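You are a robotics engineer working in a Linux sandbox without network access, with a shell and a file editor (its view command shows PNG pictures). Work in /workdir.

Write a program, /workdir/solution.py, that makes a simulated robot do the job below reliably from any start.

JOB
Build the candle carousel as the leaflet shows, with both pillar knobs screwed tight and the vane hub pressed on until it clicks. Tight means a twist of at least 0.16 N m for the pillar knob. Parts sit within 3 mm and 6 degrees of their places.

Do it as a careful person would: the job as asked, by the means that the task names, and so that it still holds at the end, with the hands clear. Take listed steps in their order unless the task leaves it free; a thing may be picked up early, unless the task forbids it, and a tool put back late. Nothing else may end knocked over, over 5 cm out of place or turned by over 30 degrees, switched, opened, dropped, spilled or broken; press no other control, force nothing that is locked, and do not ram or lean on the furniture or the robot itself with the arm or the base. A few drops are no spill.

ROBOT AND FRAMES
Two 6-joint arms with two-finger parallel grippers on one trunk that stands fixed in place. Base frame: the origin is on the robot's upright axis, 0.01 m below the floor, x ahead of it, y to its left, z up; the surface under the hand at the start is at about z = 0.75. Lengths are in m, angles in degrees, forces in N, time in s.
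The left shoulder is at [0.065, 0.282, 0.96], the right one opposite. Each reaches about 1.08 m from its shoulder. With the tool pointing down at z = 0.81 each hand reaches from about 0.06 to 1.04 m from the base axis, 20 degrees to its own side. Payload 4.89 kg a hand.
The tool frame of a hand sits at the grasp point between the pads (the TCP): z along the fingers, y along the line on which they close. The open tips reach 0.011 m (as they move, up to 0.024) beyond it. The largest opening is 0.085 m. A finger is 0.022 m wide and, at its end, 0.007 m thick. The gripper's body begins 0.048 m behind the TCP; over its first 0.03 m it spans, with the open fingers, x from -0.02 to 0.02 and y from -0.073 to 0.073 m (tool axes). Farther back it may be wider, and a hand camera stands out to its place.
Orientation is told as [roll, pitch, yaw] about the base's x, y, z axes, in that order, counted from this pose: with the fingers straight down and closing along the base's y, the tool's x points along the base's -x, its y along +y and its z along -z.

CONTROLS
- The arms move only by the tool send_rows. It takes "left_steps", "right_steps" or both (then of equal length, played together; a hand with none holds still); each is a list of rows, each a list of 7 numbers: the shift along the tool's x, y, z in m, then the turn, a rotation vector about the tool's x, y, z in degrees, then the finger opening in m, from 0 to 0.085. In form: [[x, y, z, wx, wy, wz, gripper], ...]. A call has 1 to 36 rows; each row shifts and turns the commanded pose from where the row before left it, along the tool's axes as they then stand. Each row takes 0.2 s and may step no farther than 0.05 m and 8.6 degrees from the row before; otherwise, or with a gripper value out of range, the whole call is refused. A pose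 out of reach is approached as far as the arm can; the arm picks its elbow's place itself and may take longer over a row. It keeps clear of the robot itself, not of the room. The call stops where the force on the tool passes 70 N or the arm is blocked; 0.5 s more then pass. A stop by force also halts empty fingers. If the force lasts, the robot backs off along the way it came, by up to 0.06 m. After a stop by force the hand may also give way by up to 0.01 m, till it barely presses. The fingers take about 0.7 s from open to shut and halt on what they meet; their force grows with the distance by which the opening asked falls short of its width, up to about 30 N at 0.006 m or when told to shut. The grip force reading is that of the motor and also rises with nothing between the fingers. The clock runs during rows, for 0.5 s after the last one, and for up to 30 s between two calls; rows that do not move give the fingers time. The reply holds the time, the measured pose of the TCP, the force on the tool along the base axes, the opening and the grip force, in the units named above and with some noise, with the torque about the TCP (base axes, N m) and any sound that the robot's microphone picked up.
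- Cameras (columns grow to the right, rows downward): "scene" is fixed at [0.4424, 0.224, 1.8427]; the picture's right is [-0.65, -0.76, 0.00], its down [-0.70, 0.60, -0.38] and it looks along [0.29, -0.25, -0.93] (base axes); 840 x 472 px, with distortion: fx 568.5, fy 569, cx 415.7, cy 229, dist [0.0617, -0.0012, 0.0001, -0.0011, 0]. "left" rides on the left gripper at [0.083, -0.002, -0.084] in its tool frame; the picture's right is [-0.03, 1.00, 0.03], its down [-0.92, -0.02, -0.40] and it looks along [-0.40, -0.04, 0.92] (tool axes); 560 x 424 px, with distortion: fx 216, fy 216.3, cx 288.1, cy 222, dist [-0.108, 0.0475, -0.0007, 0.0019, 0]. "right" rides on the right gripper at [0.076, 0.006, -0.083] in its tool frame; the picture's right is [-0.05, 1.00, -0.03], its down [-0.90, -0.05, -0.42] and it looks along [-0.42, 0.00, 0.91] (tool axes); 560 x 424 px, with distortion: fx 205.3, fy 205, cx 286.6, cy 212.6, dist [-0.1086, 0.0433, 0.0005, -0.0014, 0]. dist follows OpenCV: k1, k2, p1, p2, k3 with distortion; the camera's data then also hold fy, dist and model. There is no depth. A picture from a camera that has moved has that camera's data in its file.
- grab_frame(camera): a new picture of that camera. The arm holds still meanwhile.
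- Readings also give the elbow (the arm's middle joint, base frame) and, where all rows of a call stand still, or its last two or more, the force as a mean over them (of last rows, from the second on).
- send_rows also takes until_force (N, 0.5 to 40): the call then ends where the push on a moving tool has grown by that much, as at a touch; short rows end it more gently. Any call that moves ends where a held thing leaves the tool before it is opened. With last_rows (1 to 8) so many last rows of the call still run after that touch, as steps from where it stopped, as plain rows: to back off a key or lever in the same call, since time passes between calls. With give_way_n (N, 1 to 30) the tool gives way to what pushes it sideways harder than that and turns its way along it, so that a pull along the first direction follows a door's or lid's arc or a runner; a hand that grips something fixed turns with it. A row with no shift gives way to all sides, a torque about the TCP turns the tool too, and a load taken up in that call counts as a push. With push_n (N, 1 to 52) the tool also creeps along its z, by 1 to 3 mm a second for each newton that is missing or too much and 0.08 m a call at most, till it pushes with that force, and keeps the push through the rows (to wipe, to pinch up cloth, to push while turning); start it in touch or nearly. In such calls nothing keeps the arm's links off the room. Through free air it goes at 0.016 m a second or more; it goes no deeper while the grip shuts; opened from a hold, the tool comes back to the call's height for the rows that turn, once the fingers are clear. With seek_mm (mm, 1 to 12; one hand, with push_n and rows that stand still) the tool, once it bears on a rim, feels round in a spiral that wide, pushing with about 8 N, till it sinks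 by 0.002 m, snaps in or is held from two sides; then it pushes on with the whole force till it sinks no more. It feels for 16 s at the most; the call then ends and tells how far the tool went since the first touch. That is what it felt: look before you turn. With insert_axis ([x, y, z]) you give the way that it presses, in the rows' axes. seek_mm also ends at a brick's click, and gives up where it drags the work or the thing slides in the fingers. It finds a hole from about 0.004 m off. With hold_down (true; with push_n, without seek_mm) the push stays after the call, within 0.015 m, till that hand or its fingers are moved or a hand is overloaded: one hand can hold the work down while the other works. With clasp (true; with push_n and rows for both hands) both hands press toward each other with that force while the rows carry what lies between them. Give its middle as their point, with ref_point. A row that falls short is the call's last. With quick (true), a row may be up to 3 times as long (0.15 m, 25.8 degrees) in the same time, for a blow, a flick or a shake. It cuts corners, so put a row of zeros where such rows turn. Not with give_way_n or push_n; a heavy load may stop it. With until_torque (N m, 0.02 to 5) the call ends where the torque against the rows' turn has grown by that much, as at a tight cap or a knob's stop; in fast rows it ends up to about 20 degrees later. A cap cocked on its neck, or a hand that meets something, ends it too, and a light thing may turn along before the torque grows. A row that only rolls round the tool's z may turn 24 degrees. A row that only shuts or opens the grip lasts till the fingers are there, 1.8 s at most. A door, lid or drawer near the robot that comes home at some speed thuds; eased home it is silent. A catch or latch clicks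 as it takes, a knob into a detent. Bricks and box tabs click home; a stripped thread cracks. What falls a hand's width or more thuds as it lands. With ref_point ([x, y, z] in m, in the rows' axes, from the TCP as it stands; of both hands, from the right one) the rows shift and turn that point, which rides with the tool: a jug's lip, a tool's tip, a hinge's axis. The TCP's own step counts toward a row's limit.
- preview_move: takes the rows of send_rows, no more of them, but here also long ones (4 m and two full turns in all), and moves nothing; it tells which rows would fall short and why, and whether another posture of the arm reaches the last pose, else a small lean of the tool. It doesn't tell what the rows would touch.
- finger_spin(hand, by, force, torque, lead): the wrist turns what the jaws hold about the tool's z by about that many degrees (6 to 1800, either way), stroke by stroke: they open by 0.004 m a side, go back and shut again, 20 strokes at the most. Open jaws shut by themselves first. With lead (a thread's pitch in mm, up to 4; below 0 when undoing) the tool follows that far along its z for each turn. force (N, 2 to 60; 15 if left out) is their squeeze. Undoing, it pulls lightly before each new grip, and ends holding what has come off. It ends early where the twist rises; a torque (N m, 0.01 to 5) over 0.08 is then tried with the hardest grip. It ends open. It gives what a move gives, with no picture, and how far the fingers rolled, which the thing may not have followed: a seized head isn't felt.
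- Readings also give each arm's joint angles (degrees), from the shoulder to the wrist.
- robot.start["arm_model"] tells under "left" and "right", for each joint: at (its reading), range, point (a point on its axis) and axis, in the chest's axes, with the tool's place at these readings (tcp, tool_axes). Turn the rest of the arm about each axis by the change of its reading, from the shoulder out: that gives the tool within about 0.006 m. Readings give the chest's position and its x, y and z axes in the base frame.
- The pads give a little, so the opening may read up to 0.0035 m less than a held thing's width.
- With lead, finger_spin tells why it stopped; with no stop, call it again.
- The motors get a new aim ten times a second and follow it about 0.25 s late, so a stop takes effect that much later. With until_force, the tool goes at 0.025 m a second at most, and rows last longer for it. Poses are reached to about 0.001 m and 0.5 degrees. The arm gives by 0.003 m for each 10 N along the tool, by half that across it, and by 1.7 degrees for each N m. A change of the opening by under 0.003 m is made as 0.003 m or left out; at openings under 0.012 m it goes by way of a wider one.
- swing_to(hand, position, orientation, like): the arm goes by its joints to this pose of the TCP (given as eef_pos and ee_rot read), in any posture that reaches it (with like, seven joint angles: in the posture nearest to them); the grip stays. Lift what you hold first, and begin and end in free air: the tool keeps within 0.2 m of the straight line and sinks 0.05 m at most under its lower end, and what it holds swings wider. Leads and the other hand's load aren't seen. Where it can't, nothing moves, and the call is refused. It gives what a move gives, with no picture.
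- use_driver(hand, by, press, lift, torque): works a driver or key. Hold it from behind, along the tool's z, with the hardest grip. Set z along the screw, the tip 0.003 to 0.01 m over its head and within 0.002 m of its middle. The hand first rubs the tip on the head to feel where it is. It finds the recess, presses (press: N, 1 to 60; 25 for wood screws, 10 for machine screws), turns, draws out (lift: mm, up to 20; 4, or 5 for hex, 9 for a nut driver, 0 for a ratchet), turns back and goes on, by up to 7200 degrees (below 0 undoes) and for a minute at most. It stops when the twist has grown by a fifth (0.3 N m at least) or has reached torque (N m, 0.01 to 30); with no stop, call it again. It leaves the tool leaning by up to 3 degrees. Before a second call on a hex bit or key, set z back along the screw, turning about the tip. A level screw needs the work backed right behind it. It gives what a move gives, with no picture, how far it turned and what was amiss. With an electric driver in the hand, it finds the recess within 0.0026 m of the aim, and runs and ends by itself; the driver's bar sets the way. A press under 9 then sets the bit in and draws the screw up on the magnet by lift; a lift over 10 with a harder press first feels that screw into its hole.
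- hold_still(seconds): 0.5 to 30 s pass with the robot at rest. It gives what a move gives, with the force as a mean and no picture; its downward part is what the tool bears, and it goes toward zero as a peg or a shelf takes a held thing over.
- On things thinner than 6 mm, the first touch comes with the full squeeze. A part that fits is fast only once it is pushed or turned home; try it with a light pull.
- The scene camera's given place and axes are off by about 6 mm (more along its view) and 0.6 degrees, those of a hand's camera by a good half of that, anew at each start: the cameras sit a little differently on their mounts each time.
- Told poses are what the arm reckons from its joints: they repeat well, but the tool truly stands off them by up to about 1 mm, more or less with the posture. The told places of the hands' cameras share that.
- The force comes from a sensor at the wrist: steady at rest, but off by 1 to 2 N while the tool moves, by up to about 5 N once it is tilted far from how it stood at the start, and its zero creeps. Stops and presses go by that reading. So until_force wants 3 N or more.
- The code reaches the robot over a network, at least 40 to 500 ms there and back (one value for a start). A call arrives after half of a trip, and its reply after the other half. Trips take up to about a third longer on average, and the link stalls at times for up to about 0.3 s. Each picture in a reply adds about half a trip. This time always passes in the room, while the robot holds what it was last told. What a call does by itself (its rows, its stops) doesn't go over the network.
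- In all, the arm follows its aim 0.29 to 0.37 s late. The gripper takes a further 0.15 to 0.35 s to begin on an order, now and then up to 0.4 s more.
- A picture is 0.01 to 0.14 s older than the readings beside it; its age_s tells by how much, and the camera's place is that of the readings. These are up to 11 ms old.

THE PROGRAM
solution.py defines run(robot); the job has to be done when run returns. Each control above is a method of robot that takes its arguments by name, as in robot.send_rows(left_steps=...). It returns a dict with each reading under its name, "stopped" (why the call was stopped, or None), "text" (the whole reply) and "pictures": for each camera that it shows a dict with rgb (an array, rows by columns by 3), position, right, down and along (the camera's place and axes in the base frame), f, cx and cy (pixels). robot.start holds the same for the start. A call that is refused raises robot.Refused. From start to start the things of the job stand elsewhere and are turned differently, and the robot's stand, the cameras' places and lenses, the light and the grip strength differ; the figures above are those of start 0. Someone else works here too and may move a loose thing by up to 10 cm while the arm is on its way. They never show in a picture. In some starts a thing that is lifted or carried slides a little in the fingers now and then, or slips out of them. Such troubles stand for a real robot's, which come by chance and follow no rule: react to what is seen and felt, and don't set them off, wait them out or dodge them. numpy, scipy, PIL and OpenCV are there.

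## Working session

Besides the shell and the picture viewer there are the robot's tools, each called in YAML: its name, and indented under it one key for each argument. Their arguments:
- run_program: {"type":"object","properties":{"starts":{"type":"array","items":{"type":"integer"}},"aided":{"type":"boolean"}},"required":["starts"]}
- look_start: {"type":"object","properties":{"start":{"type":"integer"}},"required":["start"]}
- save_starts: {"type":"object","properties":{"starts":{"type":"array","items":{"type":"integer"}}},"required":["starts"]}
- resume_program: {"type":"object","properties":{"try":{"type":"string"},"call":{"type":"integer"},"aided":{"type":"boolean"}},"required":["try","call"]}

Start 0 reads:
t: 0.0
left_eef_pos: [0.631, 0.3071, 1.0661]
left_ee_rot: [0.0, 0.0, 0.0]
left_wrist_force: [0.0, 0.0, 0.0]
left_ft_torque: [0.0, 0.0, 0.0]
left_opening: 0.0852
left_grasp_force: 0.1
left_joint angles: [-2.1, 10.9, 0.0, 89.2, 100.1, 90.0, -2.1]
left_elbow: [0.1409, 0.4159, 1.377]
right_eef_pos: [0.6838, -0.2325, 1.0046]
right_ee_rot: [0.0, 0.0, 0.0]
right_wrist_force: [0.0, 0.0, 0.0]
right_ft_torque: [0.0, 0.0, 0.0]
right_opening: 0.0852
right_grasp_force: 0.1
right_joint angles: [4.9, 22.2, 0.0, 83.7, 105.8, 90.0, 4.8]
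right_elbow: [0.2191, -0.3989, 1.3541]
chest position: [0.0, -0.0, 0.96]
chest axes: [[1.0, 0.0, 0.0], [0.0, 1.0, 0.0], [0.0, 0.0, 1.0]]
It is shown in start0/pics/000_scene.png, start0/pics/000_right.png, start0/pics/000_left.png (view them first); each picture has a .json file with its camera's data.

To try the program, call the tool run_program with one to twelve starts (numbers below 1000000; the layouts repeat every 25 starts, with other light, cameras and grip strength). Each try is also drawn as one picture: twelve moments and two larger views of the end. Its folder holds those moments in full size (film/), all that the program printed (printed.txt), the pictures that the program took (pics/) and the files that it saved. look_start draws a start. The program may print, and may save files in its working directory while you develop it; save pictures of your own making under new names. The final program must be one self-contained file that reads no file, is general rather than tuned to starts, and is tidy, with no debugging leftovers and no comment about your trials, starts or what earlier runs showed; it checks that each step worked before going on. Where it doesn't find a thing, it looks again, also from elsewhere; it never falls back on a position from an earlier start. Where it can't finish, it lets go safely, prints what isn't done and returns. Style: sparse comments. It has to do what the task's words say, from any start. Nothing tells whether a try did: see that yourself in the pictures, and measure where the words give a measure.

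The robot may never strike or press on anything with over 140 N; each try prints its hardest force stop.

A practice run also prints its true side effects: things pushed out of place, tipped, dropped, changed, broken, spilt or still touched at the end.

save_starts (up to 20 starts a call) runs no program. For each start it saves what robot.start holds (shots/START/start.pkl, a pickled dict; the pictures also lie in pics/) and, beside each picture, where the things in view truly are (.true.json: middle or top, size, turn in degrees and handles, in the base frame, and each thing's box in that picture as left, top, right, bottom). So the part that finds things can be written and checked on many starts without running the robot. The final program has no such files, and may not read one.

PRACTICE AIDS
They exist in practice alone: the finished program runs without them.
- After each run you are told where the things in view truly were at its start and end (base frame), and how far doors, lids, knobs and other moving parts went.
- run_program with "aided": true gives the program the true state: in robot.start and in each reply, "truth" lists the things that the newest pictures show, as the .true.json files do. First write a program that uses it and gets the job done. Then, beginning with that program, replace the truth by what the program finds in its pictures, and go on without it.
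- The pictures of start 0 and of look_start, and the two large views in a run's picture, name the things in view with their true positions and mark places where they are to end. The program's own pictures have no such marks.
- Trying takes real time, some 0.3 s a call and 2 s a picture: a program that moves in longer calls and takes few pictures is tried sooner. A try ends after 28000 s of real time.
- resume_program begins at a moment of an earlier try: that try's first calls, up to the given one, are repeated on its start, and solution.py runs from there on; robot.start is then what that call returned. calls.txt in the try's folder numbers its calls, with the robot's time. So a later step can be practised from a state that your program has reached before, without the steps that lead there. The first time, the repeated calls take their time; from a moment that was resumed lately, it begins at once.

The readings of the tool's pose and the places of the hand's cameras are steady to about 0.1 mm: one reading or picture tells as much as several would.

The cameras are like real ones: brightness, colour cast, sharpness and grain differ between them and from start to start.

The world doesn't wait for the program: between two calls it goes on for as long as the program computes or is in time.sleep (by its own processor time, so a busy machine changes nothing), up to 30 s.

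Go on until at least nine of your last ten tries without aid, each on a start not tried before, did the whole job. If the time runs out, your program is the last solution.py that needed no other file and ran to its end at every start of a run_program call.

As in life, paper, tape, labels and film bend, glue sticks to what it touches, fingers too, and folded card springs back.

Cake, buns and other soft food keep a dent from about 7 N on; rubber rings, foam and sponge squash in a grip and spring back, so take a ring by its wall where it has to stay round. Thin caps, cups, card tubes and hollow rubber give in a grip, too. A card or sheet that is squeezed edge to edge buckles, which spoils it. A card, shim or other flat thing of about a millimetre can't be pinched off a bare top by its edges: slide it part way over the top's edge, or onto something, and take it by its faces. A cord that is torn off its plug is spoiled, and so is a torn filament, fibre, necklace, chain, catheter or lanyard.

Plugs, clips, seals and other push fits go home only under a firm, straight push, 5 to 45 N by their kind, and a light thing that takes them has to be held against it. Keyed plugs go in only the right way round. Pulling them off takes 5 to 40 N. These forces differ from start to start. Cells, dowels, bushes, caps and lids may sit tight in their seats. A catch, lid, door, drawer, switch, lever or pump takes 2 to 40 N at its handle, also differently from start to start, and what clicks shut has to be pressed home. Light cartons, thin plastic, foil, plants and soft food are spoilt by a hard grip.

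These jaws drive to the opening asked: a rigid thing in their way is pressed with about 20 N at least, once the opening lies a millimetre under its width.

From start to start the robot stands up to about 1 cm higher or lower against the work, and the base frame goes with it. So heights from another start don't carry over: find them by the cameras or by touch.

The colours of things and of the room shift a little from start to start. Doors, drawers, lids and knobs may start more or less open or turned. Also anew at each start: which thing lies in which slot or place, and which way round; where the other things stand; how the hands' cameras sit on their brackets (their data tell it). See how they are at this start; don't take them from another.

```bash
cd /workdir; ls -laR . | head -50; cat start0/pics/*.json; nproc; python3 -c "import cv2,scipy,numpy;print(cv2.__version__,scipy.__version__,numpy.__version__)"
```

```text
.:
total 16
drwxr-xr-x  4 agent agent 4096 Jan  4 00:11 .
drwxr-xr-x 22 root  root  4096 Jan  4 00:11 ..
drwxr-xr-x  2 agent agent 4096 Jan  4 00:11 pics
drwxr-xr-x  3 agent agent 4096 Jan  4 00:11 start0

./pics:
total 8
drwxr-xr-x 2 agent agent 4096 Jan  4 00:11 .
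drwxr-xr-x 4 agent agent 4096 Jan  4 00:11 ..

./start0:
total 12
drwxr-xr-x 3 agent agent 4096 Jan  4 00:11 .
drwxr-xr-x 4 agent agent 4096 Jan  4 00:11 ..
drwxr-xr-x 2 agent agent 4096 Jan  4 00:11 pics

./start0/pics:
total 1176
drwxr-xr-x 2 agent agent   4096 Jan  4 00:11 .
drwxr-xr-x 3 agent agent   4096 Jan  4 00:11 ..
-rw-r--r-- 1 agent agent    272 Jan  1  1970 000_left.json
-rw-r--r-- 1 agent agent 323186 Jan  1  1970 000_left.png
-rw-r--r-- 1 agent agent    277 Jan  1  1970 000_right.json
-rw-r--r-- 1 agent agent 305879 Jan  1  1970 000_right.png
-rw-r--r-- 1 agent agent    274 Jan  1  1970 000_scene.json
-rw-r--r-- 1 agent agent 549963 Jan  1  1970 000_scene.png
{"position": [0.548, 0.3048, 1.1507], "right": [0.0312, 0.999, -0.0307], "down": [0.916, -0.0164, 0.4009], "along": [0.4, -0.0407, -0.9156], "f": 216.0, "cx": 288.1, "cy": 222.0, "fy": 216.3, "dist": [-0.108, 0.0475, -0.0007, 0.0019, 0], "model": "radial", "age_s": 0.037}{"position": [0.6074, -0.2263, 1.0875], "right": [0.0461, 0.9986, 0.0246], "down": [0.9042, -0.0522, 0.424], "along": [0.4247, 0.0028, -0.9053], "f": 205.3, "cx": 286.6, "cy": 212.6, "fy": 205.0, "dist": [-0.1086, 0.0433, 0.0005, -0.0014, 0], "model": "radial", "age_s": 0.035}{"position": [0.4424, 0.224, 1.8427], "right": [-0.6501, -0.7599, 0.0], "down": [-0.7029, 0.6013, -0.3799], "along": [0.2887, -0.247, -0.925], "f": 568.5, "cx": 415.7, "cy": 229.0, "fy": 569.0, "dist": [0.0617, -0.0012, 0.0001, -0.0011, 0], "model": "radial", "age_s": 0.05}2
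4.12.0 1.16.1 2.3.5
```

View /workdir/start0/pics/000_scene.png

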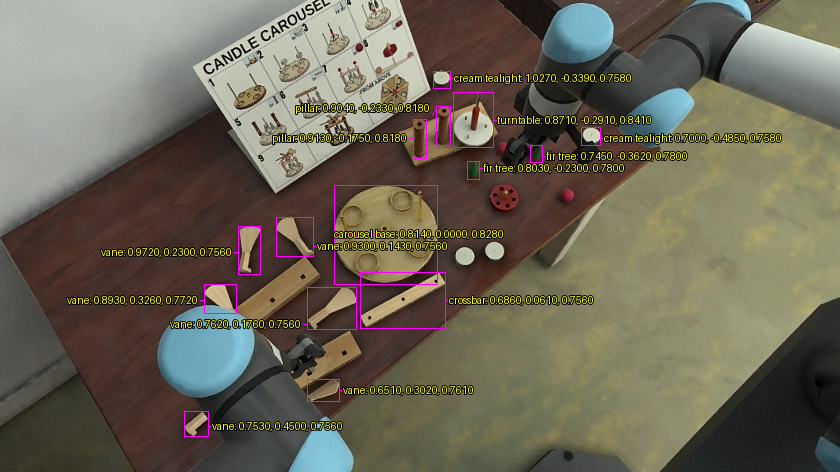

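View /workdir/start0/pics/000_right.png

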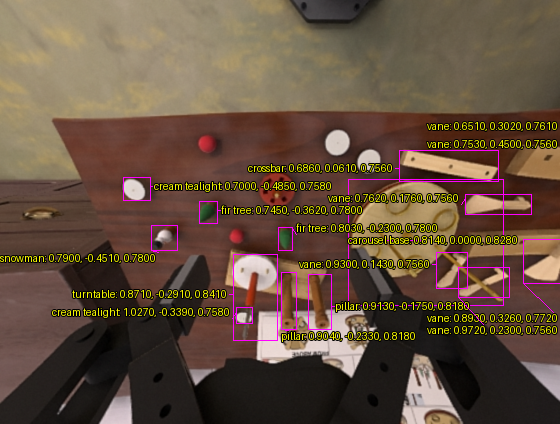

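View /workdir/start0/pics/000_left.png

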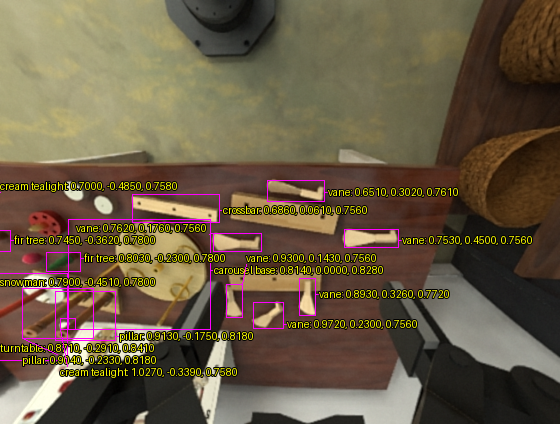

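save_starts:
  starts: [0,1,2,3,4,5,6,7,8,9]

```text
shots/0: start.pkl, pics/000_scene.true.json, pics/000_right.true.json, pics/000_left.true.json
shots/1: start.pkl, pics/000_scene.true.json, pics/000_right.true.json, pics/000_left.true.json
shots/2: start.pkl, pics/000_scene.true.json, pics/000_right.true.json, pics/000_left.true.json
shots/3: start.pkl, pics/000_scene.true.json, pics/000_right.true.json, pics/000_left.true.json
shots/4: start.pkl, pics/000_scene.true.json, pics/000_right.true.json, pics/000_left.true.json
shots/5: start.pkl, pics/000_scene.true.json, pics/000_right.true.json, pics/000_left.true.json
shots/6: start.pkl, pics/000_scene.true.json, pics/000_right.true.json, pics/000_left.true.json
shots/7: start.pkl, pics/000_scene.true.json, pics/000_right.true.json, pics/000_left.true.json
shots/8: start.pkl, pics/000_scene.true.json, pics/000_right.true.json, pics/000_left.true.json
shots/9: start.pkl, pics/000_scene.true.json, pics/000_right.true.json, pics/000_left.true.json
```

```bash
cd /workdir; ls -R shots | head -30
```

```text
shots:
0
1
2
3
4
5
6
7
8
9

shots/0:
pics
start.pkl

shots/0/pics:
000_left.json
000_left.png
000_left.true.json
000_right.json
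000_right.png
000_right.true.json
000_scene.json
000_scene.png
000_scene.true.json

shots/1:
pics
start.pkl
```

```bash
cd /workdir; cat shots/0/pics/000_scene.true.json; echo; cat shots/0/pics/000_right.true.json; echo; python3 -c "
import pickle
d=pickle.load(open('shots/0/start.pkl','rb'))
for k,v in d.items():
    if k=='pictures':
        for c,p in v.items(): print(c,{a:(b if a!='rgb' else b.shape) for a,b in p.items()})
    else: print(k,':',v)
"
```

```text
{"time_s": 0.0, "things": [{"name": "carousel base", "centre": [0.814, 0.0, 0.828], "size": [0.21, 0.21, 0.156], "yaw": -112.0, "tilt": 0, "foot_top_z": [0.75, 0.906], "box": [334, 185, 437, 284]}, {"name": "turntable", "centre": [0.871, -0.291, 0.841], "size": [0.084, 0.084, 0.158], "yaw": -156.0, "tilt": 0, "foot_top_z": [0.762, 0.92], "box": [453, 92, 493, 147]}, {"name": "snowman", "centre": [0.79, -0.451, 0.78], "size": [0.024, 0.024, 0.06], "yaw": 172.0, "tilt": 0, "foot_top_z": [0.75, 0.81]}, {"name": "fir tree", "centre": [0.803, -0.23, 0.78], "size": [0.025, 0.025, 0.06], "yaw": -24.0, "tilt": 0, "foot_top_z": [0.75, 0.81], "box": [467, 161, 479, 179]}, {"name": "fir tree", "centre": [0.745, -0.362, 0.78], "size": [0.025, 0.025, 0.06], "yaw": -88.0, "tilt": 0, "foot_top_z": [0.75, 0.81], "box": [530, 145, 542, 162]}, {"name": "pillar", "centre": [0.913, -0.175, 0.818], "size": [0.024, 0.024, 0.112], "yaw": 172.0, "tilt": 0, "foot_top_z": [0.762, 0.874], "box": [413, 119, 426, 158]}, {"name": "pillar", "centre": [0.904, -0.233, 0.818], "size": [0.024, 0.024, 0.112], "yaw": -43.0, "tilt": 0, "foot_top_z": [0.762, 0.874], "box": [436, 106, 450, 145]}, {"name": "crossbar", "centre": [0.686, 0.061, 0.756], "size": [0.176, 0.024, 0.012], "yaw": -101.0, "tilt": 0, "foot_top_z": [0.75, 0.762], "box": [360,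 272, 445, 328]}, {"name": "vane", "centre": [0.753, 0.45, 0.756], "size": [0.103, 0.037, 0.029], "yaw": -86.0, "tilt": 35, "foot_top_z": [0.726, 0.786], "box": [184, 411, 208, 436]}, {"name": "vane", "centre": [0.651, 0.302, 0.761], "size": [0.103, 0.037, 0.029], "yaw": -105.0, "tilt": 77, "foot_top_z": [0.735, 0.787], "box": [307, 379, 339, 401]}, {"name": "vane", "centre": [0.762, 0.176, 0.756], "size": [0.103, 0.037, 0.029], "yaw": -90.0, "tilt": 35, "foot_top_z": [0.726, 0.786], "box": [307, 287, 356, 329]}, {"name": "vane", "centre": [0.893, 0.326, 0.772], "size": [0.103, 0.037, 0.029], "yaw": 0.0, "tilt": 3, "foot_top_z": [0.754, 0.789], "box": [204, 284, 236, 313]}, {"name": "vane", "centre": [0.972, 0.23, 0.756], "size": [0.103, 0.037, 0.029], "yaw": -41.0, "tilt": 35, "foot_top_z": [0.726, 0.786], "box": [238, 226, 260, 274]}, {"name": "vane", "centre": [0.93, 0.143, 0.756], "size": [0.103, 0.037, 0.029], "yaw": -3.0, "tilt": 35, "foot_top_z": [0.726, 0.786], "box": [276, 217, 313, 256]}, {"name": "cream tealight", "centre": [0.7, -0.485, 0.758], "size": [0.038, 0.038, 0.016], "yaw": -44.0, "tilt": 0, "foot_top_z": [0.75, 0.766], "box": [581, 127, 600, 145]}, {"name": "cream tealight", "centre": [1.027, -0.339, 0.758], "size": [0.038, 0.038, 0.016], "yaw": -135.0, "tilt": 0, "foot_top_z": [0.75, 0.766], "box": [433, 71, 450, 88]}]}
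{"time_s": 0.0, "things": [{"name": "carousel base", "centre": [0.814, 0.0, 0.828], "size": [0.21, 0.21, 0.156], "yaw": -112.0, "tilt": 0, "foot_top_z": [0.75, 0.906], "box": [348, 179, 503, 305]}, {"name": "turntable", "centre": [0.871, -0.291, 0.841], "size": [0.084, 0.084, 0.158], "yaw": -156.0, "tilt": 0, "foot_top_z": [0.762, 0.92], "box": [233, 254, 277, 340]}, {"name": "snowman", "centre": [0.79, -0.451, 0.78], "size": [0.024, 0.024, 0.06], "yaw": 172.0, "tilt": 0, "foot_top_z": [0.75, 0.81], "box": [151, 225, 177, 250]}, {"name": "fir tree", "centre": [0.803, -0.23, 0.78], "size": [0.025, 0.025, 0.06], "yaw": -24.0, "tilt": 0, "foot_top_z": [0.75, 0.81], "box": [278, 227, 292, 250]}, {"name": "fir tree", "centre": [0.745, -0.362, 0.78], "size": [0.025, 0.025, 0.06], "yaw": -88.0, "tilt": 0, "foot_top_z": [0.75, 0.81], "box": [199, 201, 217, 223]}, {"name": "pillar", "centre": [0.913, -0.175, 0.818], "size": [0.024, 0.024, 0.112], "yaw": 172.0, "tilt": 0, "foot_top_z": [0.762, 0.874], "box": [308, 274, 331, 329]}, {"name": "pillar", "centre": [0.904, -0.233, 0.818], "size": [0.024, 0.024, 0.112], "yaw": -43.0, "tilt": 0, "foot_top_z": [0.762, 0.874], "box": [281, 272, 296, 329]}, {"name": "crossbar", "centre": [0.686, 0.061, 0.756], "size": [0.176, 0.024, 0.012], "yaw": -101.0, "tilt": 0, "foot_top_z": [0.75, 0.762], "box": [399, 150, 498, 181]}, {"name": "vane", "centre": [0.753, 0.45, 0.756], "size": [0.103, 0.037, 0.029], "yaw": -86.0, "tilt": 35, "foot_top_z": [0.726, 0.786], "box": [635, 173, 811, 204]}, {"name": "vane", "centre": [0.651, 0.302, 0.761], "size": [0.103, 0.037, 0.029], "yaw": -105.0, "tilt": 77, "foot_top_z": [0.735, 0.787], "box": [573, 107, 698, 149]}, {"name": "vane", "centre": [0.762, 0.176, 0.756], "size": [0.103, 0.037, 0.029], "yaw": -90.0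, "tilt": 35, "foot_top_z": [0.726, 0.786], "box": [465, 194, 531, 214]}, {"name": "vane", "centre": [0.893, 0.326, 0.772], "size": [0.103, 0.037, 0.029], "yaw": 0.0, "tilt": 3, "foot_top_z": [0.754, 0.789], "box": [523, 239, 583, 283]}, {"name": "vane", "centre": [0.972, 0.23, 0.756], "size": [0.103, 0.037, 0.029], "yaw": -41.0, "tilt": 35, "foot_top_z": [0.726, 0.786], "box": [458, 267, 509, 297]}, {"name": "vane", "centre": [0.93, 0.143, 0.756], "size": [0.103, 0.037, 0.029], "yaw": -3.0, "tilt": 35, "foot_top_z": [0.726, 0.786], "box": [436, 252, 467, 288]}, {"name": "cream tealight", "centre": [0.7, -0.485, 0.758], "size": [0.038, 0.038, 0.016], "yaw": -44.0, "tilt": 0, "foot_top_z": [0.75, 0.766], "box": [123, 177, 150, 200]}, {"name": "cream tealight", "centre": [1.027, -0.339, 0.758], "size": [0.038, 0.038, 0.016], "yaw": -135.0, "tilt": 0, "foot_top_z": [0.75, 0.766], "box": [236, 307, 252, 323]}]}
stopped : None
text : t: 0.0
left_eef_pos: [0.631, 0.3071, 1.0661]
left_ee_rot: [0.0, 0.0, 0.0]
left_wrist_force: [0.0, 0.0, 0.0]
left_ft_torque: [0.0, 0.0, 0.0]
left_opening: 0.0852
left_grasp_force: 0.1
left_joint angles: [-2.1, 10.9, 0.0, 89.2, 100.1, 90.0, -2.1]
left_elbow: [0.1409, 0.4159, 1.377]
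right_eef_pos: [0.6838, -0.2325, 1.0046]
right_ee_rot: [0.0, 0.0, 0.0]
right_wrist_force: [0.0, 0.0, 0.0]
right_ft_torque: [0.0, 0.0, 0.0]
right_opening: 0.0852
right_grasp_force: 0.1
right_joint angles: [4.9, 22.2, 0.0, 83.7, 105.8, 90.0, 4.8]
right_elbow: [0.2191, -0.3989, 1.3541]
chest position: [0.0, -0.0, 0.96]
chest axes: [[1.0, 0.0, 0.0], [0.0, 1.0, 0.0], [0.0, 0.0, 1.0]]
t : 0.0
left_eef_pos : [0.631, 0.3071, 1.0661]
left_ee_rot : [0.0, 0.0, 0.0]
left_wrist_force : [0.0, 0.0, 0.0]
left_ft_torque : [0.0, 0.0, 0.0]
left_opening : 0.0852
left_grasp_force : 0.1
left_joint angles : [-2.1, 10.9, 0.0, 89.2, 100.1, 90.0, -2.1]
left_elbow : [0.1409, 0.4159, 1.377]
right_eef_pos : [0.6838, -0.2325, 1.0046]
right_ee_rot : [0.0, 0.0, 0.0]
right_wrist_force : [0.0, 0.0, 0.0]
right_ft_torque : [0.0, 0.0, 0.0]
right_opening : 0.0852
right_grasp_force : 0.1
right_joint angles : [4.9, 22.2, 0.0, 83.7, 105.8, 90.0, 4.8]
right_elbow : [0.2191, -0.3989, 1.3541]
chest position : [0.0, -0.0, 0.96]
chest axes : [[1.0, 0.0, 0.0], [0.0, 1.0, 0.0], [0.0, 0.0, 1.0]]
scene {'position': array([0.4424, 0.224 , 1.8427]), 'right': array([-0.6501, -0.7599,  0.    ]), 'down': array([-0.7029,  0.6013, -0.3799]), 'along': array([ 0.2887, -0.247 , -0.925 ]), 'f': 568.5, 'cx': 415.7, 'cy': 229.0, 'fy': 569.0, 'dist': array([ 0.0617, -0.0012,  0.0001, -0.0011,  0.    ]), 'model': 'radial', 'age_s': 0.05, 'rgb': (472, 840, 3)}
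right {'position': array([ 0.6074, -0.2263,  1.0875]), 'right': array([0.0461, 0.9986, 0.0246]), 'down': array([ 0.9042, -0.0522,  0.424 ]), 'along': array([ 0.4247,  0.0028, -0.9053]), 'f': 205.3, 'cx': 286.6, 'cy': 212.6, 'fy': 205.0, 'dist': array([-0.1086,  0.0433,  0.0005, -0.0014,  0.    ]), 'model': 'radial', 'age_s': 0.035, 'rgb': (424, 560, 3)}
left {'position': array([0.548 , 0.3048, 1.1507]), 'right': array([ 0.0312,  0.999 , -0.0307]), 'down': array([ 0.916 , -0.0164,  0.4009]), 'along': array([ 0.4   , -0.0407, -0.9156]), 'f': 216.0, 'cx': 288.1, 'cy': 222.0, 'fy': 216.3, 'dist': array([-0.108 ,  0.0475, -0.0007,  0.0019,  0.    ]), 'model': 'radial', 'age_s': 0.037, 'rgb': (424, 560, 3)}
arm_model : {'left': {'at': [-2.13, 10.94, 0.0, 89.2, 100.13, 90.01, -2.14], 'range': [[-170.0, 170.0], [-95.0, 112.0], [0.0, 0.0], [2.0, 164.0], [-66.0, 273.0], [-170.0, 170.0], [-175.0, 175.0]], 'point': [[0.06, 0.42, 0.0], [0.0651, 0.2821, 0.0], [0.0651, 0.2821, 0.0], [0.1409, 0.416, 0.4173], [0.5265, 0.4303, 0.3482], [0.5312, 0.3034, 0.3482], [0.6311, 0.3071, 0.2482]], 'axis': [[0.0, 0.0, -1.0], [-0.0371, 0.9993, 0.0], [0.0, 0.0, 0.0], [-0.0371, 0.9993, 0.0], [0.0371, -0.9993, 0.0], [0.9993, 0.0371, -0.0003], [0.0003, -0.0002, 1.0]], 'slides': [False, False, False, False, False, False, False], 'tcp': [0.6311, 0.3072, 0.1061], 'tool_axes': [[-1.0, 0.0002, 0.0003], [0.0002, 1.0, 0.0002], [-0.0003, 0.0002, -1.0]]}, 'right': {'at': [4.85, 22.16, 0.0, 83.67, 105.83, 89.98, 4.85], 'range': [[-170.0, 170.0], [-95.0, 112.0], [0.0, 0.0], [2.0, 164.0], [-66.0, 273.0], [-170.0, 170.0], [-175.0, 175.0]], 'point': [[0.06, -0.42, 0.0], [0.0483, -0.2825, 0.0], [0.0483, -0.2825, 0.0], [0.2192, -0.3995, 0.3936], [0.5949, -0.3676, 0.2867], [0.5842, -0.241, 0.2867], [0.6838, -0.2325, 0.1866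]], 'axis': [[0.0, 0.0, 1.0], [-0.0846, 0.9964, 0.0], [0.0, 0.0, 0.0], [-0.0846, 0.9964, 0.0], [0.0846, -0.9964, 0.0], [-0.9964, -0.0846, 0.0001], [-0.0001, 0.0003, -1.0]], 'slides': [False, False, False, False, False, False, False], 'tcp': [0.6838, -0.2325, 0.0446], 'tool_axes': [[-1.0, -0.0001, 0.0001], [-0.0001, 1.0, 0.0003], [-0.0001, 0.0003, -1.0]]}}
```

View /workdir/shots/0/pics/000_scene.png

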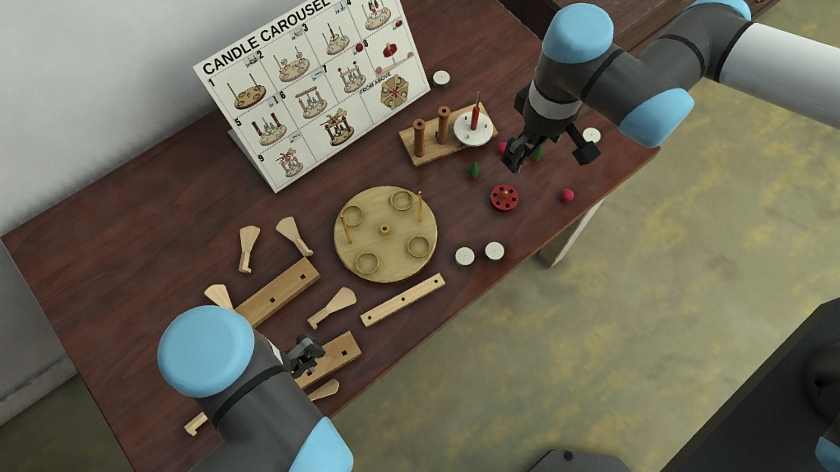

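```bash
cd /workdir; mkdir -p tmp; python3 -c "
from PIL import Image
W=Image.new('RGB',(1680,472*3))
for i in range(6):
    W.paste(Image.open(f'shots/{i+1}/pics/000_scene.png'),((i%2)*840,(i//2)*472))
W.save('tmp/a.png')
im=Image.open('shots/0/pics/000_scene.png').crop((180,0,450,200)).resize((1350,1000),Image.LANCZOS); im.save('tmp/b.png')
"
python3 - <<'E'
import json
for s in range(10):
    seen={}
    for c in ['scene','left','right']:
        for t in json.load(open(f'/workdir/shots/{s}/pics/000_{c}.true.json'))['things']:
            seen[(t['name'],tuple(t['centre']))]=t
    print('start',s,len(seen))
    if s in(1,2,3):
      for k,t in sorted(seen.items()): print('  ',{a:b for a,b in t.items() if a!='box'})
E
```

```text
start 0 16
start 1 16
   {'name': 'carousel base', 'centre': [0.923, -0.109, 0.812], 'size': [0.21, 0.21, 0.156], 'yaw': 94.0, 'tilt': 0, 'foot_top_z': [0.734, 0.89]}
   {'name': 'cream tealight', 'centre': [0.681, -0.375, 0.742], 'size': [0.038, 0.038, 0.016], 'yaw': -118.0, 'tilt': 0, 'foot_top_z': [0.734, 0.75]}
   {'name': 'cream tealight', 'centre': [0.691, -0.551, 0.742], 'size': [0.038, 0.038, 0.016], 'yaw': -20.0, 'tilt': 0, 'foot_top_z': [0.734, 0.75]}
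   {'name': 'crossbar', 'centre': [0.732, -0.08, 0.74], 'size': [0.176, 0.024, 0.012], 'yaw': 86.0, 'tilt': 0, 'foot_top_z': [0.734, 0.746]}
   {'name': 'fir tree', 'centre': [0.648, -0.119, 0.764], 'size': [0.025, 0.025, 0.06], 'yaw': 30.0, 'tilt': 0, 'foot_top_z': [0.734, 0.794]}
   {'name': 'fir tree', 'centre': [0.927, -0.287, 0.764], 'size': [0.025, 0.025, 0.06], 'yaw': -176.0, 'tilt': 0, 'foot_top_z': [0.734, 0.794]}
   {'name': 'pillar', 'centre': [0.91, -0.429, 0.802], 'size': [0.024, 0.024, 0.112], 'yaw': 34.0, 'tilt': 0, 'foot_top_z': [0.746, 0.858]}
   {'name': 'pillar', 'centre': [0.916, -0.383, 0.802], 'size': [0.024, 0.024, 0.112], 'yaw': -89.0, 'tilt': 0, 'foot_top_z': [0.746, 0.858]}
   {'name': 'snowman', 'centre': [0.969, -0.285, 0.764], 'size': [0.024, 0.024, 0.06], 'yaw': -66.0, 'tilt': 0, 'foot_top_z': [0.734, 0.794]}
   {'name': 'turntable', 'centre': [0.967, -0.541, 0.825], 'size': [0.084, 0.084, 0.158], 'yaw': -46.0, 'tilt': 0, 'foot_top_z': [0.746, 0.904]}
   {'name': 'vane', 'centre': [0.624, 0.091, 0.741], 'size': [0.103, 0.037, 0.029], 'yaw': 80.0, 'tilt': 35, 'foot_top_z': [0.711, 0.771]}
   {'name': 'vane', 'centre': [0.7, 0.304, 0.741], 'size': [0.103, 0.037, 0.029], 'yaw': 56.0, 'tilt': 35, 'foot_top_z': [0.711, 0.771]}
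   {'name': 'vane', 'centre': [0.72, 0.112, 0.741], 'size': [0.103, 0.037, 0.029], 'yaw': 82.0, 'tilt': 35, 'foot_top_z': [0.711, 0.771]}
   {'name': 'vane', 'centre': [0.795, 0.042, 0.756], 'size': [0.103, 0.037, 0.029], 'yaw': -18.0, 'tilt': 3, 'foot_top_z': [0.739, 0.774]}
   {'name': 'vane', 'centre': [0.817, 0.111, 0.756], 'size': [0.103, 0.037, 0.029], 'yaw': -18.0, 'tilt': 3, 'foot_top_z': [0.739, 0.774]}
   {'name': 'vane', 'centre': [0.818, 0.317, 0.741], 'size': [0.103, 0.037, 0.029], 'yaw': 28.0, 'tilt': 35, 'foot_top_z': [0.711, 0.771]}
start 2 16
   {'name': 'carousel base', 'centre': [0.891, -0.053, 0.808], 'size': [0.21, 0.21, 0.156], 'yaw': -64.0, 'tilt': 0, 'foot_top_z': [0.73, 0.886]}
   {'name': 'cream tealight', 'centre': [0.692, -0.548, 0.738], 'size': [0.038, 0.038, 0.016], 'yaw': -98.0, 'tilt': 0, 'foot_top_z': [0.73, 0.746]}
   {'name': 'cream tealight', 'centre': [0.767, -0.456, 0.738], 'size': [0.038, 0.038, 0.016], 'yaw': 19.0, 'tilt': 0, 'foot_top_z': [0.73, 0.746]}
   {'name': 'crossbar', 'centre': [0.72, -0.005, 0.736], 'size': [0.176, 0.024, 0.012], 'yaw': -62.0, 'tilt': 0, 'foot_top_z': [0.73, 0.742]}
   {'name': 'fir tree', 'centre': [0.753, -0.358, 0.76], 'size': [0.025, 0.025, 0.06], 'yaw': -54.0, 'tilt': 0, 'foot_top_z': [0.73, 0.79]}
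   {'name': 'fir tree', 'centre': [0.899, -0.261, 0.76], 'size': [0.025, 0.025, 0.06], 'yaw': 158.0, 'tilt': 0, 'foot_top_z': [0.73, 0.79]}
   {'name': 'pillar', 'centre': [1.011, -0.234, 0.798], 'size': [0.024, 0.024, 0.112], 'yaw': -152.0, 'tilt': 0, 'foot_top_z': [0.742, 0.854]}
   {'name': 'pillar', 'centre': [1.019, -0.295, 0.798], 'size': [0.024, 0.024, 0.112], 'yaw': -46.0, 'tilt': 0, 'foot_top_z': [0.742, 0.854]}
   {'name': 'snowman', 'centre': [0.901, -0.377, 0.76], 'size': [0.024, 0.024, 0.06], 'yaw': -177.0, 'tilt': 0, 'foot_top_z': [0.73, 0.79]}
   {'name': 'turntable', 'centre': [1.067, -0.399, 0.809], 'size': [0.084, 0.084, 0.158], 'yaw': 69.0, 'tilt': 0, 'foot_top_z': [0.73, 0.889]}
   {'name': 'vane', 'centre': [0.763, 0.379, 0.737], 'size': [0.103, 0.037, 0.029], 'yaw': -79.0, 'tilt': 35, 'foot_top_z': [0.707, 0.767]}
   {'name': 'vane', 'centre': [0.811, 0.231, 0.737], 'size': [0.103, 0.037, 0.029], 'yaw': 105.0, 'tilt': 35, 'foot_top_z': [0.707, 0.767]}
   {'name': 'vane', 'centre': [0.853, 0.408, 0.737], 'size': [0.103, 0.037, 0.029], 'yaw': 39.0, 'tilt': 35, 'foot_top_z': [0.707, 0.767]}
   {'name': 'vane', 'centre': [0.907, 0.269, 0.753], 'size': [0.103, 0.037, 0.029], 'yaw': 17.0, 'tilt': 3, 'foot_top_z': [0.735, 0.77]}
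   {'name': 'vane', 'centre': [0.928, 0.2, 0.753], 'size': [0.103, 0.037, 0.029], 'yaw': 16.0, 'tilt': 3, 'foot_top_z': [0.735, 0.77]}
   {'name': 'vane', 'centre': [0.948, 0.131, 0.753], 'size': [0.103, 0.037, 0.029], 'yaw': 17.0, 'tilt': 3, 'foot_top_z': [0.735, 0.77]}
start 3 16
   {'name': 'carousel base', 'centre': [0.868, 0.055, 0.815], 'size': [0.21, 0.21, 0.156], 'yaw': -99.0, 'tilt': 0, 'foot_top_z': [0.737, 0.893]}
   {'name': 'cream tealight', 'centre': [0.661, 0.093, 0.745], 'size': [0.038, 0.038, 0.016], 'yaw': -98.0, 'tilt': 0, 'foot_top_z': [0.737, 0.753]}
   {'name': 'cream tealight', 'centre': [0.695, -0.174, 0.745], 'size': [0.038, 0.038, 0.016], 'yaw': -73.0, 'tilt': 0, 'foot_top_z': [0.737, 0.753]}
   {'name': 'crossbar', 'centre': [0.704, -0.022, 0.743], 'size': [0.176, 0.024, 0.012], 'yaw': -78.0, 'tilt': 0, 'foot_top_z': [0.737, 0.749]}
   {'name': 'fir tree', 'centre': [0.779, -0.145, 0.767], 'size': [0.025, 0.025, 0.06], 'yaw': 62.0, 'tilt': 0, 'foot_top_z': [0.737, 0.797]}
   {'name': 'fir tree', 'centre': [0.881, -0.258, 0.767], 'size': [0.025, 0.025, 0.06], 'yaw': 108.0, 'tilt': 0, 'foot_top_z': [0.737, 0.797]}
   {'name': 'pillar', 'centre': [0.941, -0.181, 0.805], 'size': [0.024, 0.024, 0.112], 'yaw': -157.0, 'tilt': 0, 'foot_top_z': [0.749, 0.861]}
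   {'name': 'pillar', 'centre': [0.943, -0.132, 0.805], 'size': [0.024, 0.024, 0.112], 'yaw': -75.0, 'tilt': 0, 'foot_top_z': [0.749, 0.861]}
   {'name': 'snowman', 'centre': [0.849, -0.38, 0.767], 'size': [0.024, 0.024, 0.06], 'yaw': -89.0, 'tilt': 0, 'foot_top_z': [0.737, 0.797]}
   {'name': 'turntable', 'centre': [0.995, -0.383, 0.816], 'size': [0.084, 0.084, 0.158], 'yaw': -154.0, 'tilt': 0, 'foot_top_z': [0.737, 0.895]}
   {'name': 'vane', 'centre': [0.676, 0.175, 0.759], 'size': [0.103, 0.037, 0.029], 'yaw': -7.0, 'tilt': 3, 'foot_top_z': [0.742, 0.777]}
   {'name': 'vane', 'centre': [0.681, 0.421, 0.744], 'size': [0.103, 0.037, 0.029], 'yaw': -160.0, 'tilt': 35, 'foot_top_z': [0.714, 0.774]}
   {'name': 'vane', 'centre': [0.684, 0.246, 0.759], 'size': [0.103, 0.037, 0.029], 'yaw': -7.0, 'tilt': 3, 'foot_top_z': [0.742, 0.777]}
   {'name': 'vane', 'centre': [0.692, 0.318, 0.759], 'size': [0.103, 0.037, 0.029], 'yaw': -7.0, 'tilt': 3, 'foot_top_z': [0.742, 0.777]}
   {'name': 'vane', 'centre': [0.897, 0.376, 0.744], 'size': [0.103, 0.037, 0.029], 'yaw': -103.0, 'tilt': 35, 'foot_top_z': [0.714, 0.774]}
   {'name': 'vane', 'centre': [0.983, 0.239, 0.744], 'size': [0.103, 0.037, 0.029], 'yaw': -122.0, 'tilt': 35, 'foot_top_z': [0.714, 0.774]}
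start 4 16
start 5 16
start 6 16
start 7 16
start 8 16
start 9 16
```

View /workdir/tmp/a.png

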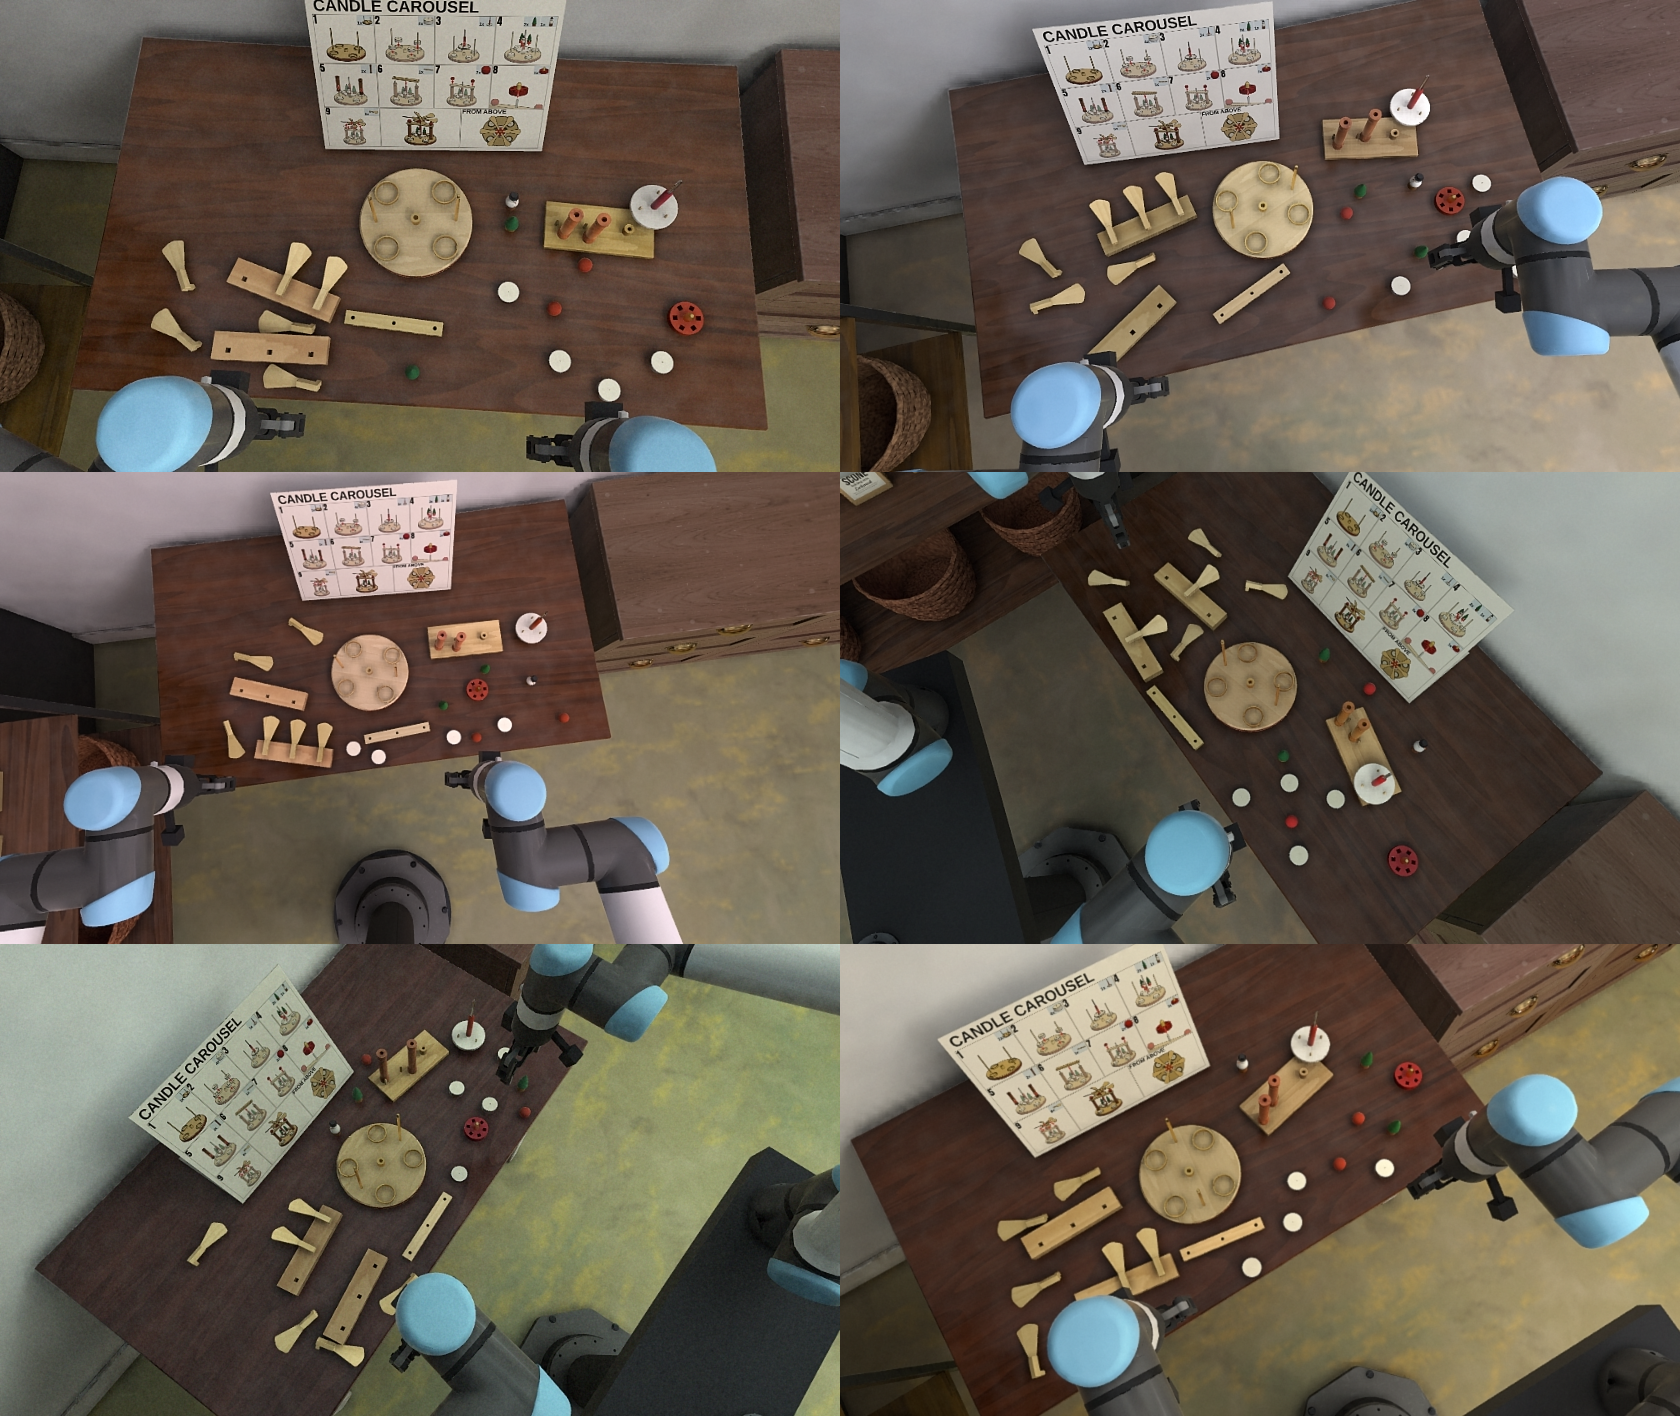

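```bash
cd /workdir; mkdir -p dev; cat > dev/base0.py <<'E'
import math, time, pickle
import numpy as np
import cv2
from scipy.spatial.transform import Rotation as Rot

R0 = np.diag([-1.0, 1.0, -1.0])
def ori(yaw=0.0, pitch=0.0, roll=0.0):
    return Rot.from_euler('xyz', [roll, pitch, yaw], degrees=True).as_matrix() @ R0
def rpy(R):
    return Rot.from_matrix(R @ R0).as_euler('xyz', degrees=True)

class Bot:
    def __init__(s, robot):
        s.r = robot; s.last = robot.start
    def pose(s, h):
        e = s.last[h + '_ee_rot']
        return np.array(s.last[h + '_eef_pos']), ori(e[2], e[1], e[0])
    def rows(s, h, p, R, g, step=0.045, turn=8.0):
        p0, Ra = s.pose(h)
        w = Rot.from_matrix(Ra.T @ R).as_rotvec()
        n = max(1, math.ceil(np.linalg.norm(p - p0) / step), math.ceil(np.degrees(np.linalg.norm(w)) / turn))
        out = []
        for i in range(n):
            Ri = Ra @ Rot.from_rotvec(w * i / n).as_matrix()
            out.append([*map(float, Ri.T @ (p - p0) / n), *map(float, np.degrees(w) / n), g])
        return out
    def go(s, h, p, R, g=0.085, step=0.045, turn=8.0, **kw):
        rows = s.rows(h, np.array(p, float), R, g, step, turn)
        for i in range(0, len(rows), 36):
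            s.last = s.r.send_rows(**{h + '_steps': rows[i:i + 36]}, **kw)
            if s.last['stopped']:
                print('stopped', s.last['stopped']); break
        return s.last
E
cat > dev/cam.py <<'E'
import numpy as np, cv2, json
def load(path):
    c=json.load(open(path[:-4]+'.json')); c['rgb']=cv2.imread(path)[:,:,::-1].copy(); return c
def K(c): return np.array([[c['f'],0,c['cx']],[0,c['fy'],c['cy']],[0,0,1.]])
def Rm(c): return np.array([c['right'],c['down'],c['along']],float)
def ray(c,uv):
    uv=np.array(uv,float).reshape(-1,1,2)
    n=cv2.undistortPointsIter(uv,K(c),np.array(c['dist'],float),None,None,(3,50,1e-9)).reshape(-1,2)
    d=np.c_[n,np.ones(len(n))]@Rm(c); return d/np.linalg.norm(d,axis=1)[:,None]
def onz(c,uv,z):
    d=ray(c,uv); o=np.array(c['position']); return o+d*((z-o[2])/d[:,2])[:,None]
def proj(c,P):
    q=(np.array(P,float).reshape(-1,3)-c['position'])@Rm(c).T
    return cv2.projectPoints(q,np.zeros(3),np.zeros(3),K(c),np.array(c['dist'],float))[0].reshape(-1,2)
def tri(obs):
    A=np.zeros((3,3));b=np.zeros(3)
    for c,uv in obs:
        d=ray(c,uv)[0];M=np.eye(3)-np.outer(d,d);A+=M;b+=M@np.array(c['position'])
    return np.linalg.solve(A,b)
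E
cd dev; python3 -c "
from cam import *
c=load('../shots/0/pics/000_scene.png'); print(onz(c,[[277,192],[430,90],[1,237],[660,150],[332,415]],.75)); 
for z in (.9,.95,1.0,1.05):print(onz(c,[[193,66]],z))
c=load('../shots/1/pics/000_scene.png'); print(onz(c,[[325,150],[545,151],[141,37],[737,67],[767,429],[73,388]],.734)); 
"
```

```text
[[ 1.03956909  0.10094097  0.75      ]
 [ 1.02445272 -0.31736639  0.75      ]
 [ 1.30972942  0.57391628  0.75      ]
 [ 0.57864323 -0.5930214   0.75      ]
 [ 0.60466027  0.28532648  0.75      ]]
[[1.29306354 0.08150352 0.9       ]]
[[1.24794508 0.08906141 0.95      ]]
[[1.20282661 0.0966193  1.        ]]
[[1.15770815 0.10417719 1.05      ]]
[[ 1.04914286  0.06935456  0.734     ]
 [ 1.06688048 -0.35856408  0.734     ]
 [ 1.27403016  0.45719824  0.734     ]
 [ 1.26197122 -0.73598321  0.734     ]
 [ 0.57165068 -0.73067243  0.734     ]
 [ 0.58449697  0.46048792  0.734     ]]
```

save_starts:
  starts: [10,11,12,13,14,15,16,17,18,19,20,21,22,23,24,25,26]

```text
shots/10: start.pkl, pics/000_scene.true.json, pics/000_right.true.json, pics/000_left.true.json
shots/11: start.pkl, pics/000_scene.true.json, pics/000_right.true.json, pics/000_left.true.json
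shots/12: start.pkl, pics/000_scene.true.json, pics/000_right.true.json, pics/000_left.true.json
shots/13: start.pkl, pics/000_scene.true.json, pics/000_right.true.json, pics/000_left.true.json
shots/14: start.pkl, pics/000_scene.true.json, pics/000_right.true.json, pics/000_left.true.json
shots/15: start.pkl, pics/000_scene.true.json, pics/000_right.true.json, pics/000_left.true.json
shots/16: start.pkl, pics/000_scene.true.json, pics/000_right.true.json, pics/000_left.true.json
shots/17: start.pkl, pics/000_scene.true.json, pics/000_right.true.json, pics/000_left.true.json
shots/18: start.pkl, pics/000_scene.true.json, pics/000_right.true.json, pics/000_left.true.json
shots/19: start.pkl, pics/000_scene.true.json, pics/000_right.true.json, pics/000_left.true.json
shots/20: start.pkl, pics/000_scene.true.json, pics/000_right.true.json, pics/000_left.true.json
shots/21: start.pkl, pics/000_scene.true.json, pics/000_right.true.json, pics/000_left.true.json
shots/22: start.pkl, pics/000_scene.true.json, pics/000_right.true.json, pics/000_left.true.json
shots/23: start.pkl, pics/000_scene.true.json, pics/000_right.true.json, pics/000_left.true.json
shots/24: start.pkl, pics/000_scene.true.json, pics/000_right.true.json, pics/000_left.true.json
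shots/25: start.pkl, pics/000_scene.true.json, pics/000_right.true.json, pics/000_left.true.json
shots/26: start.pkl, pics/000_scene.true.json, pics/000_right.true.json, pics/000_left.true.json
```

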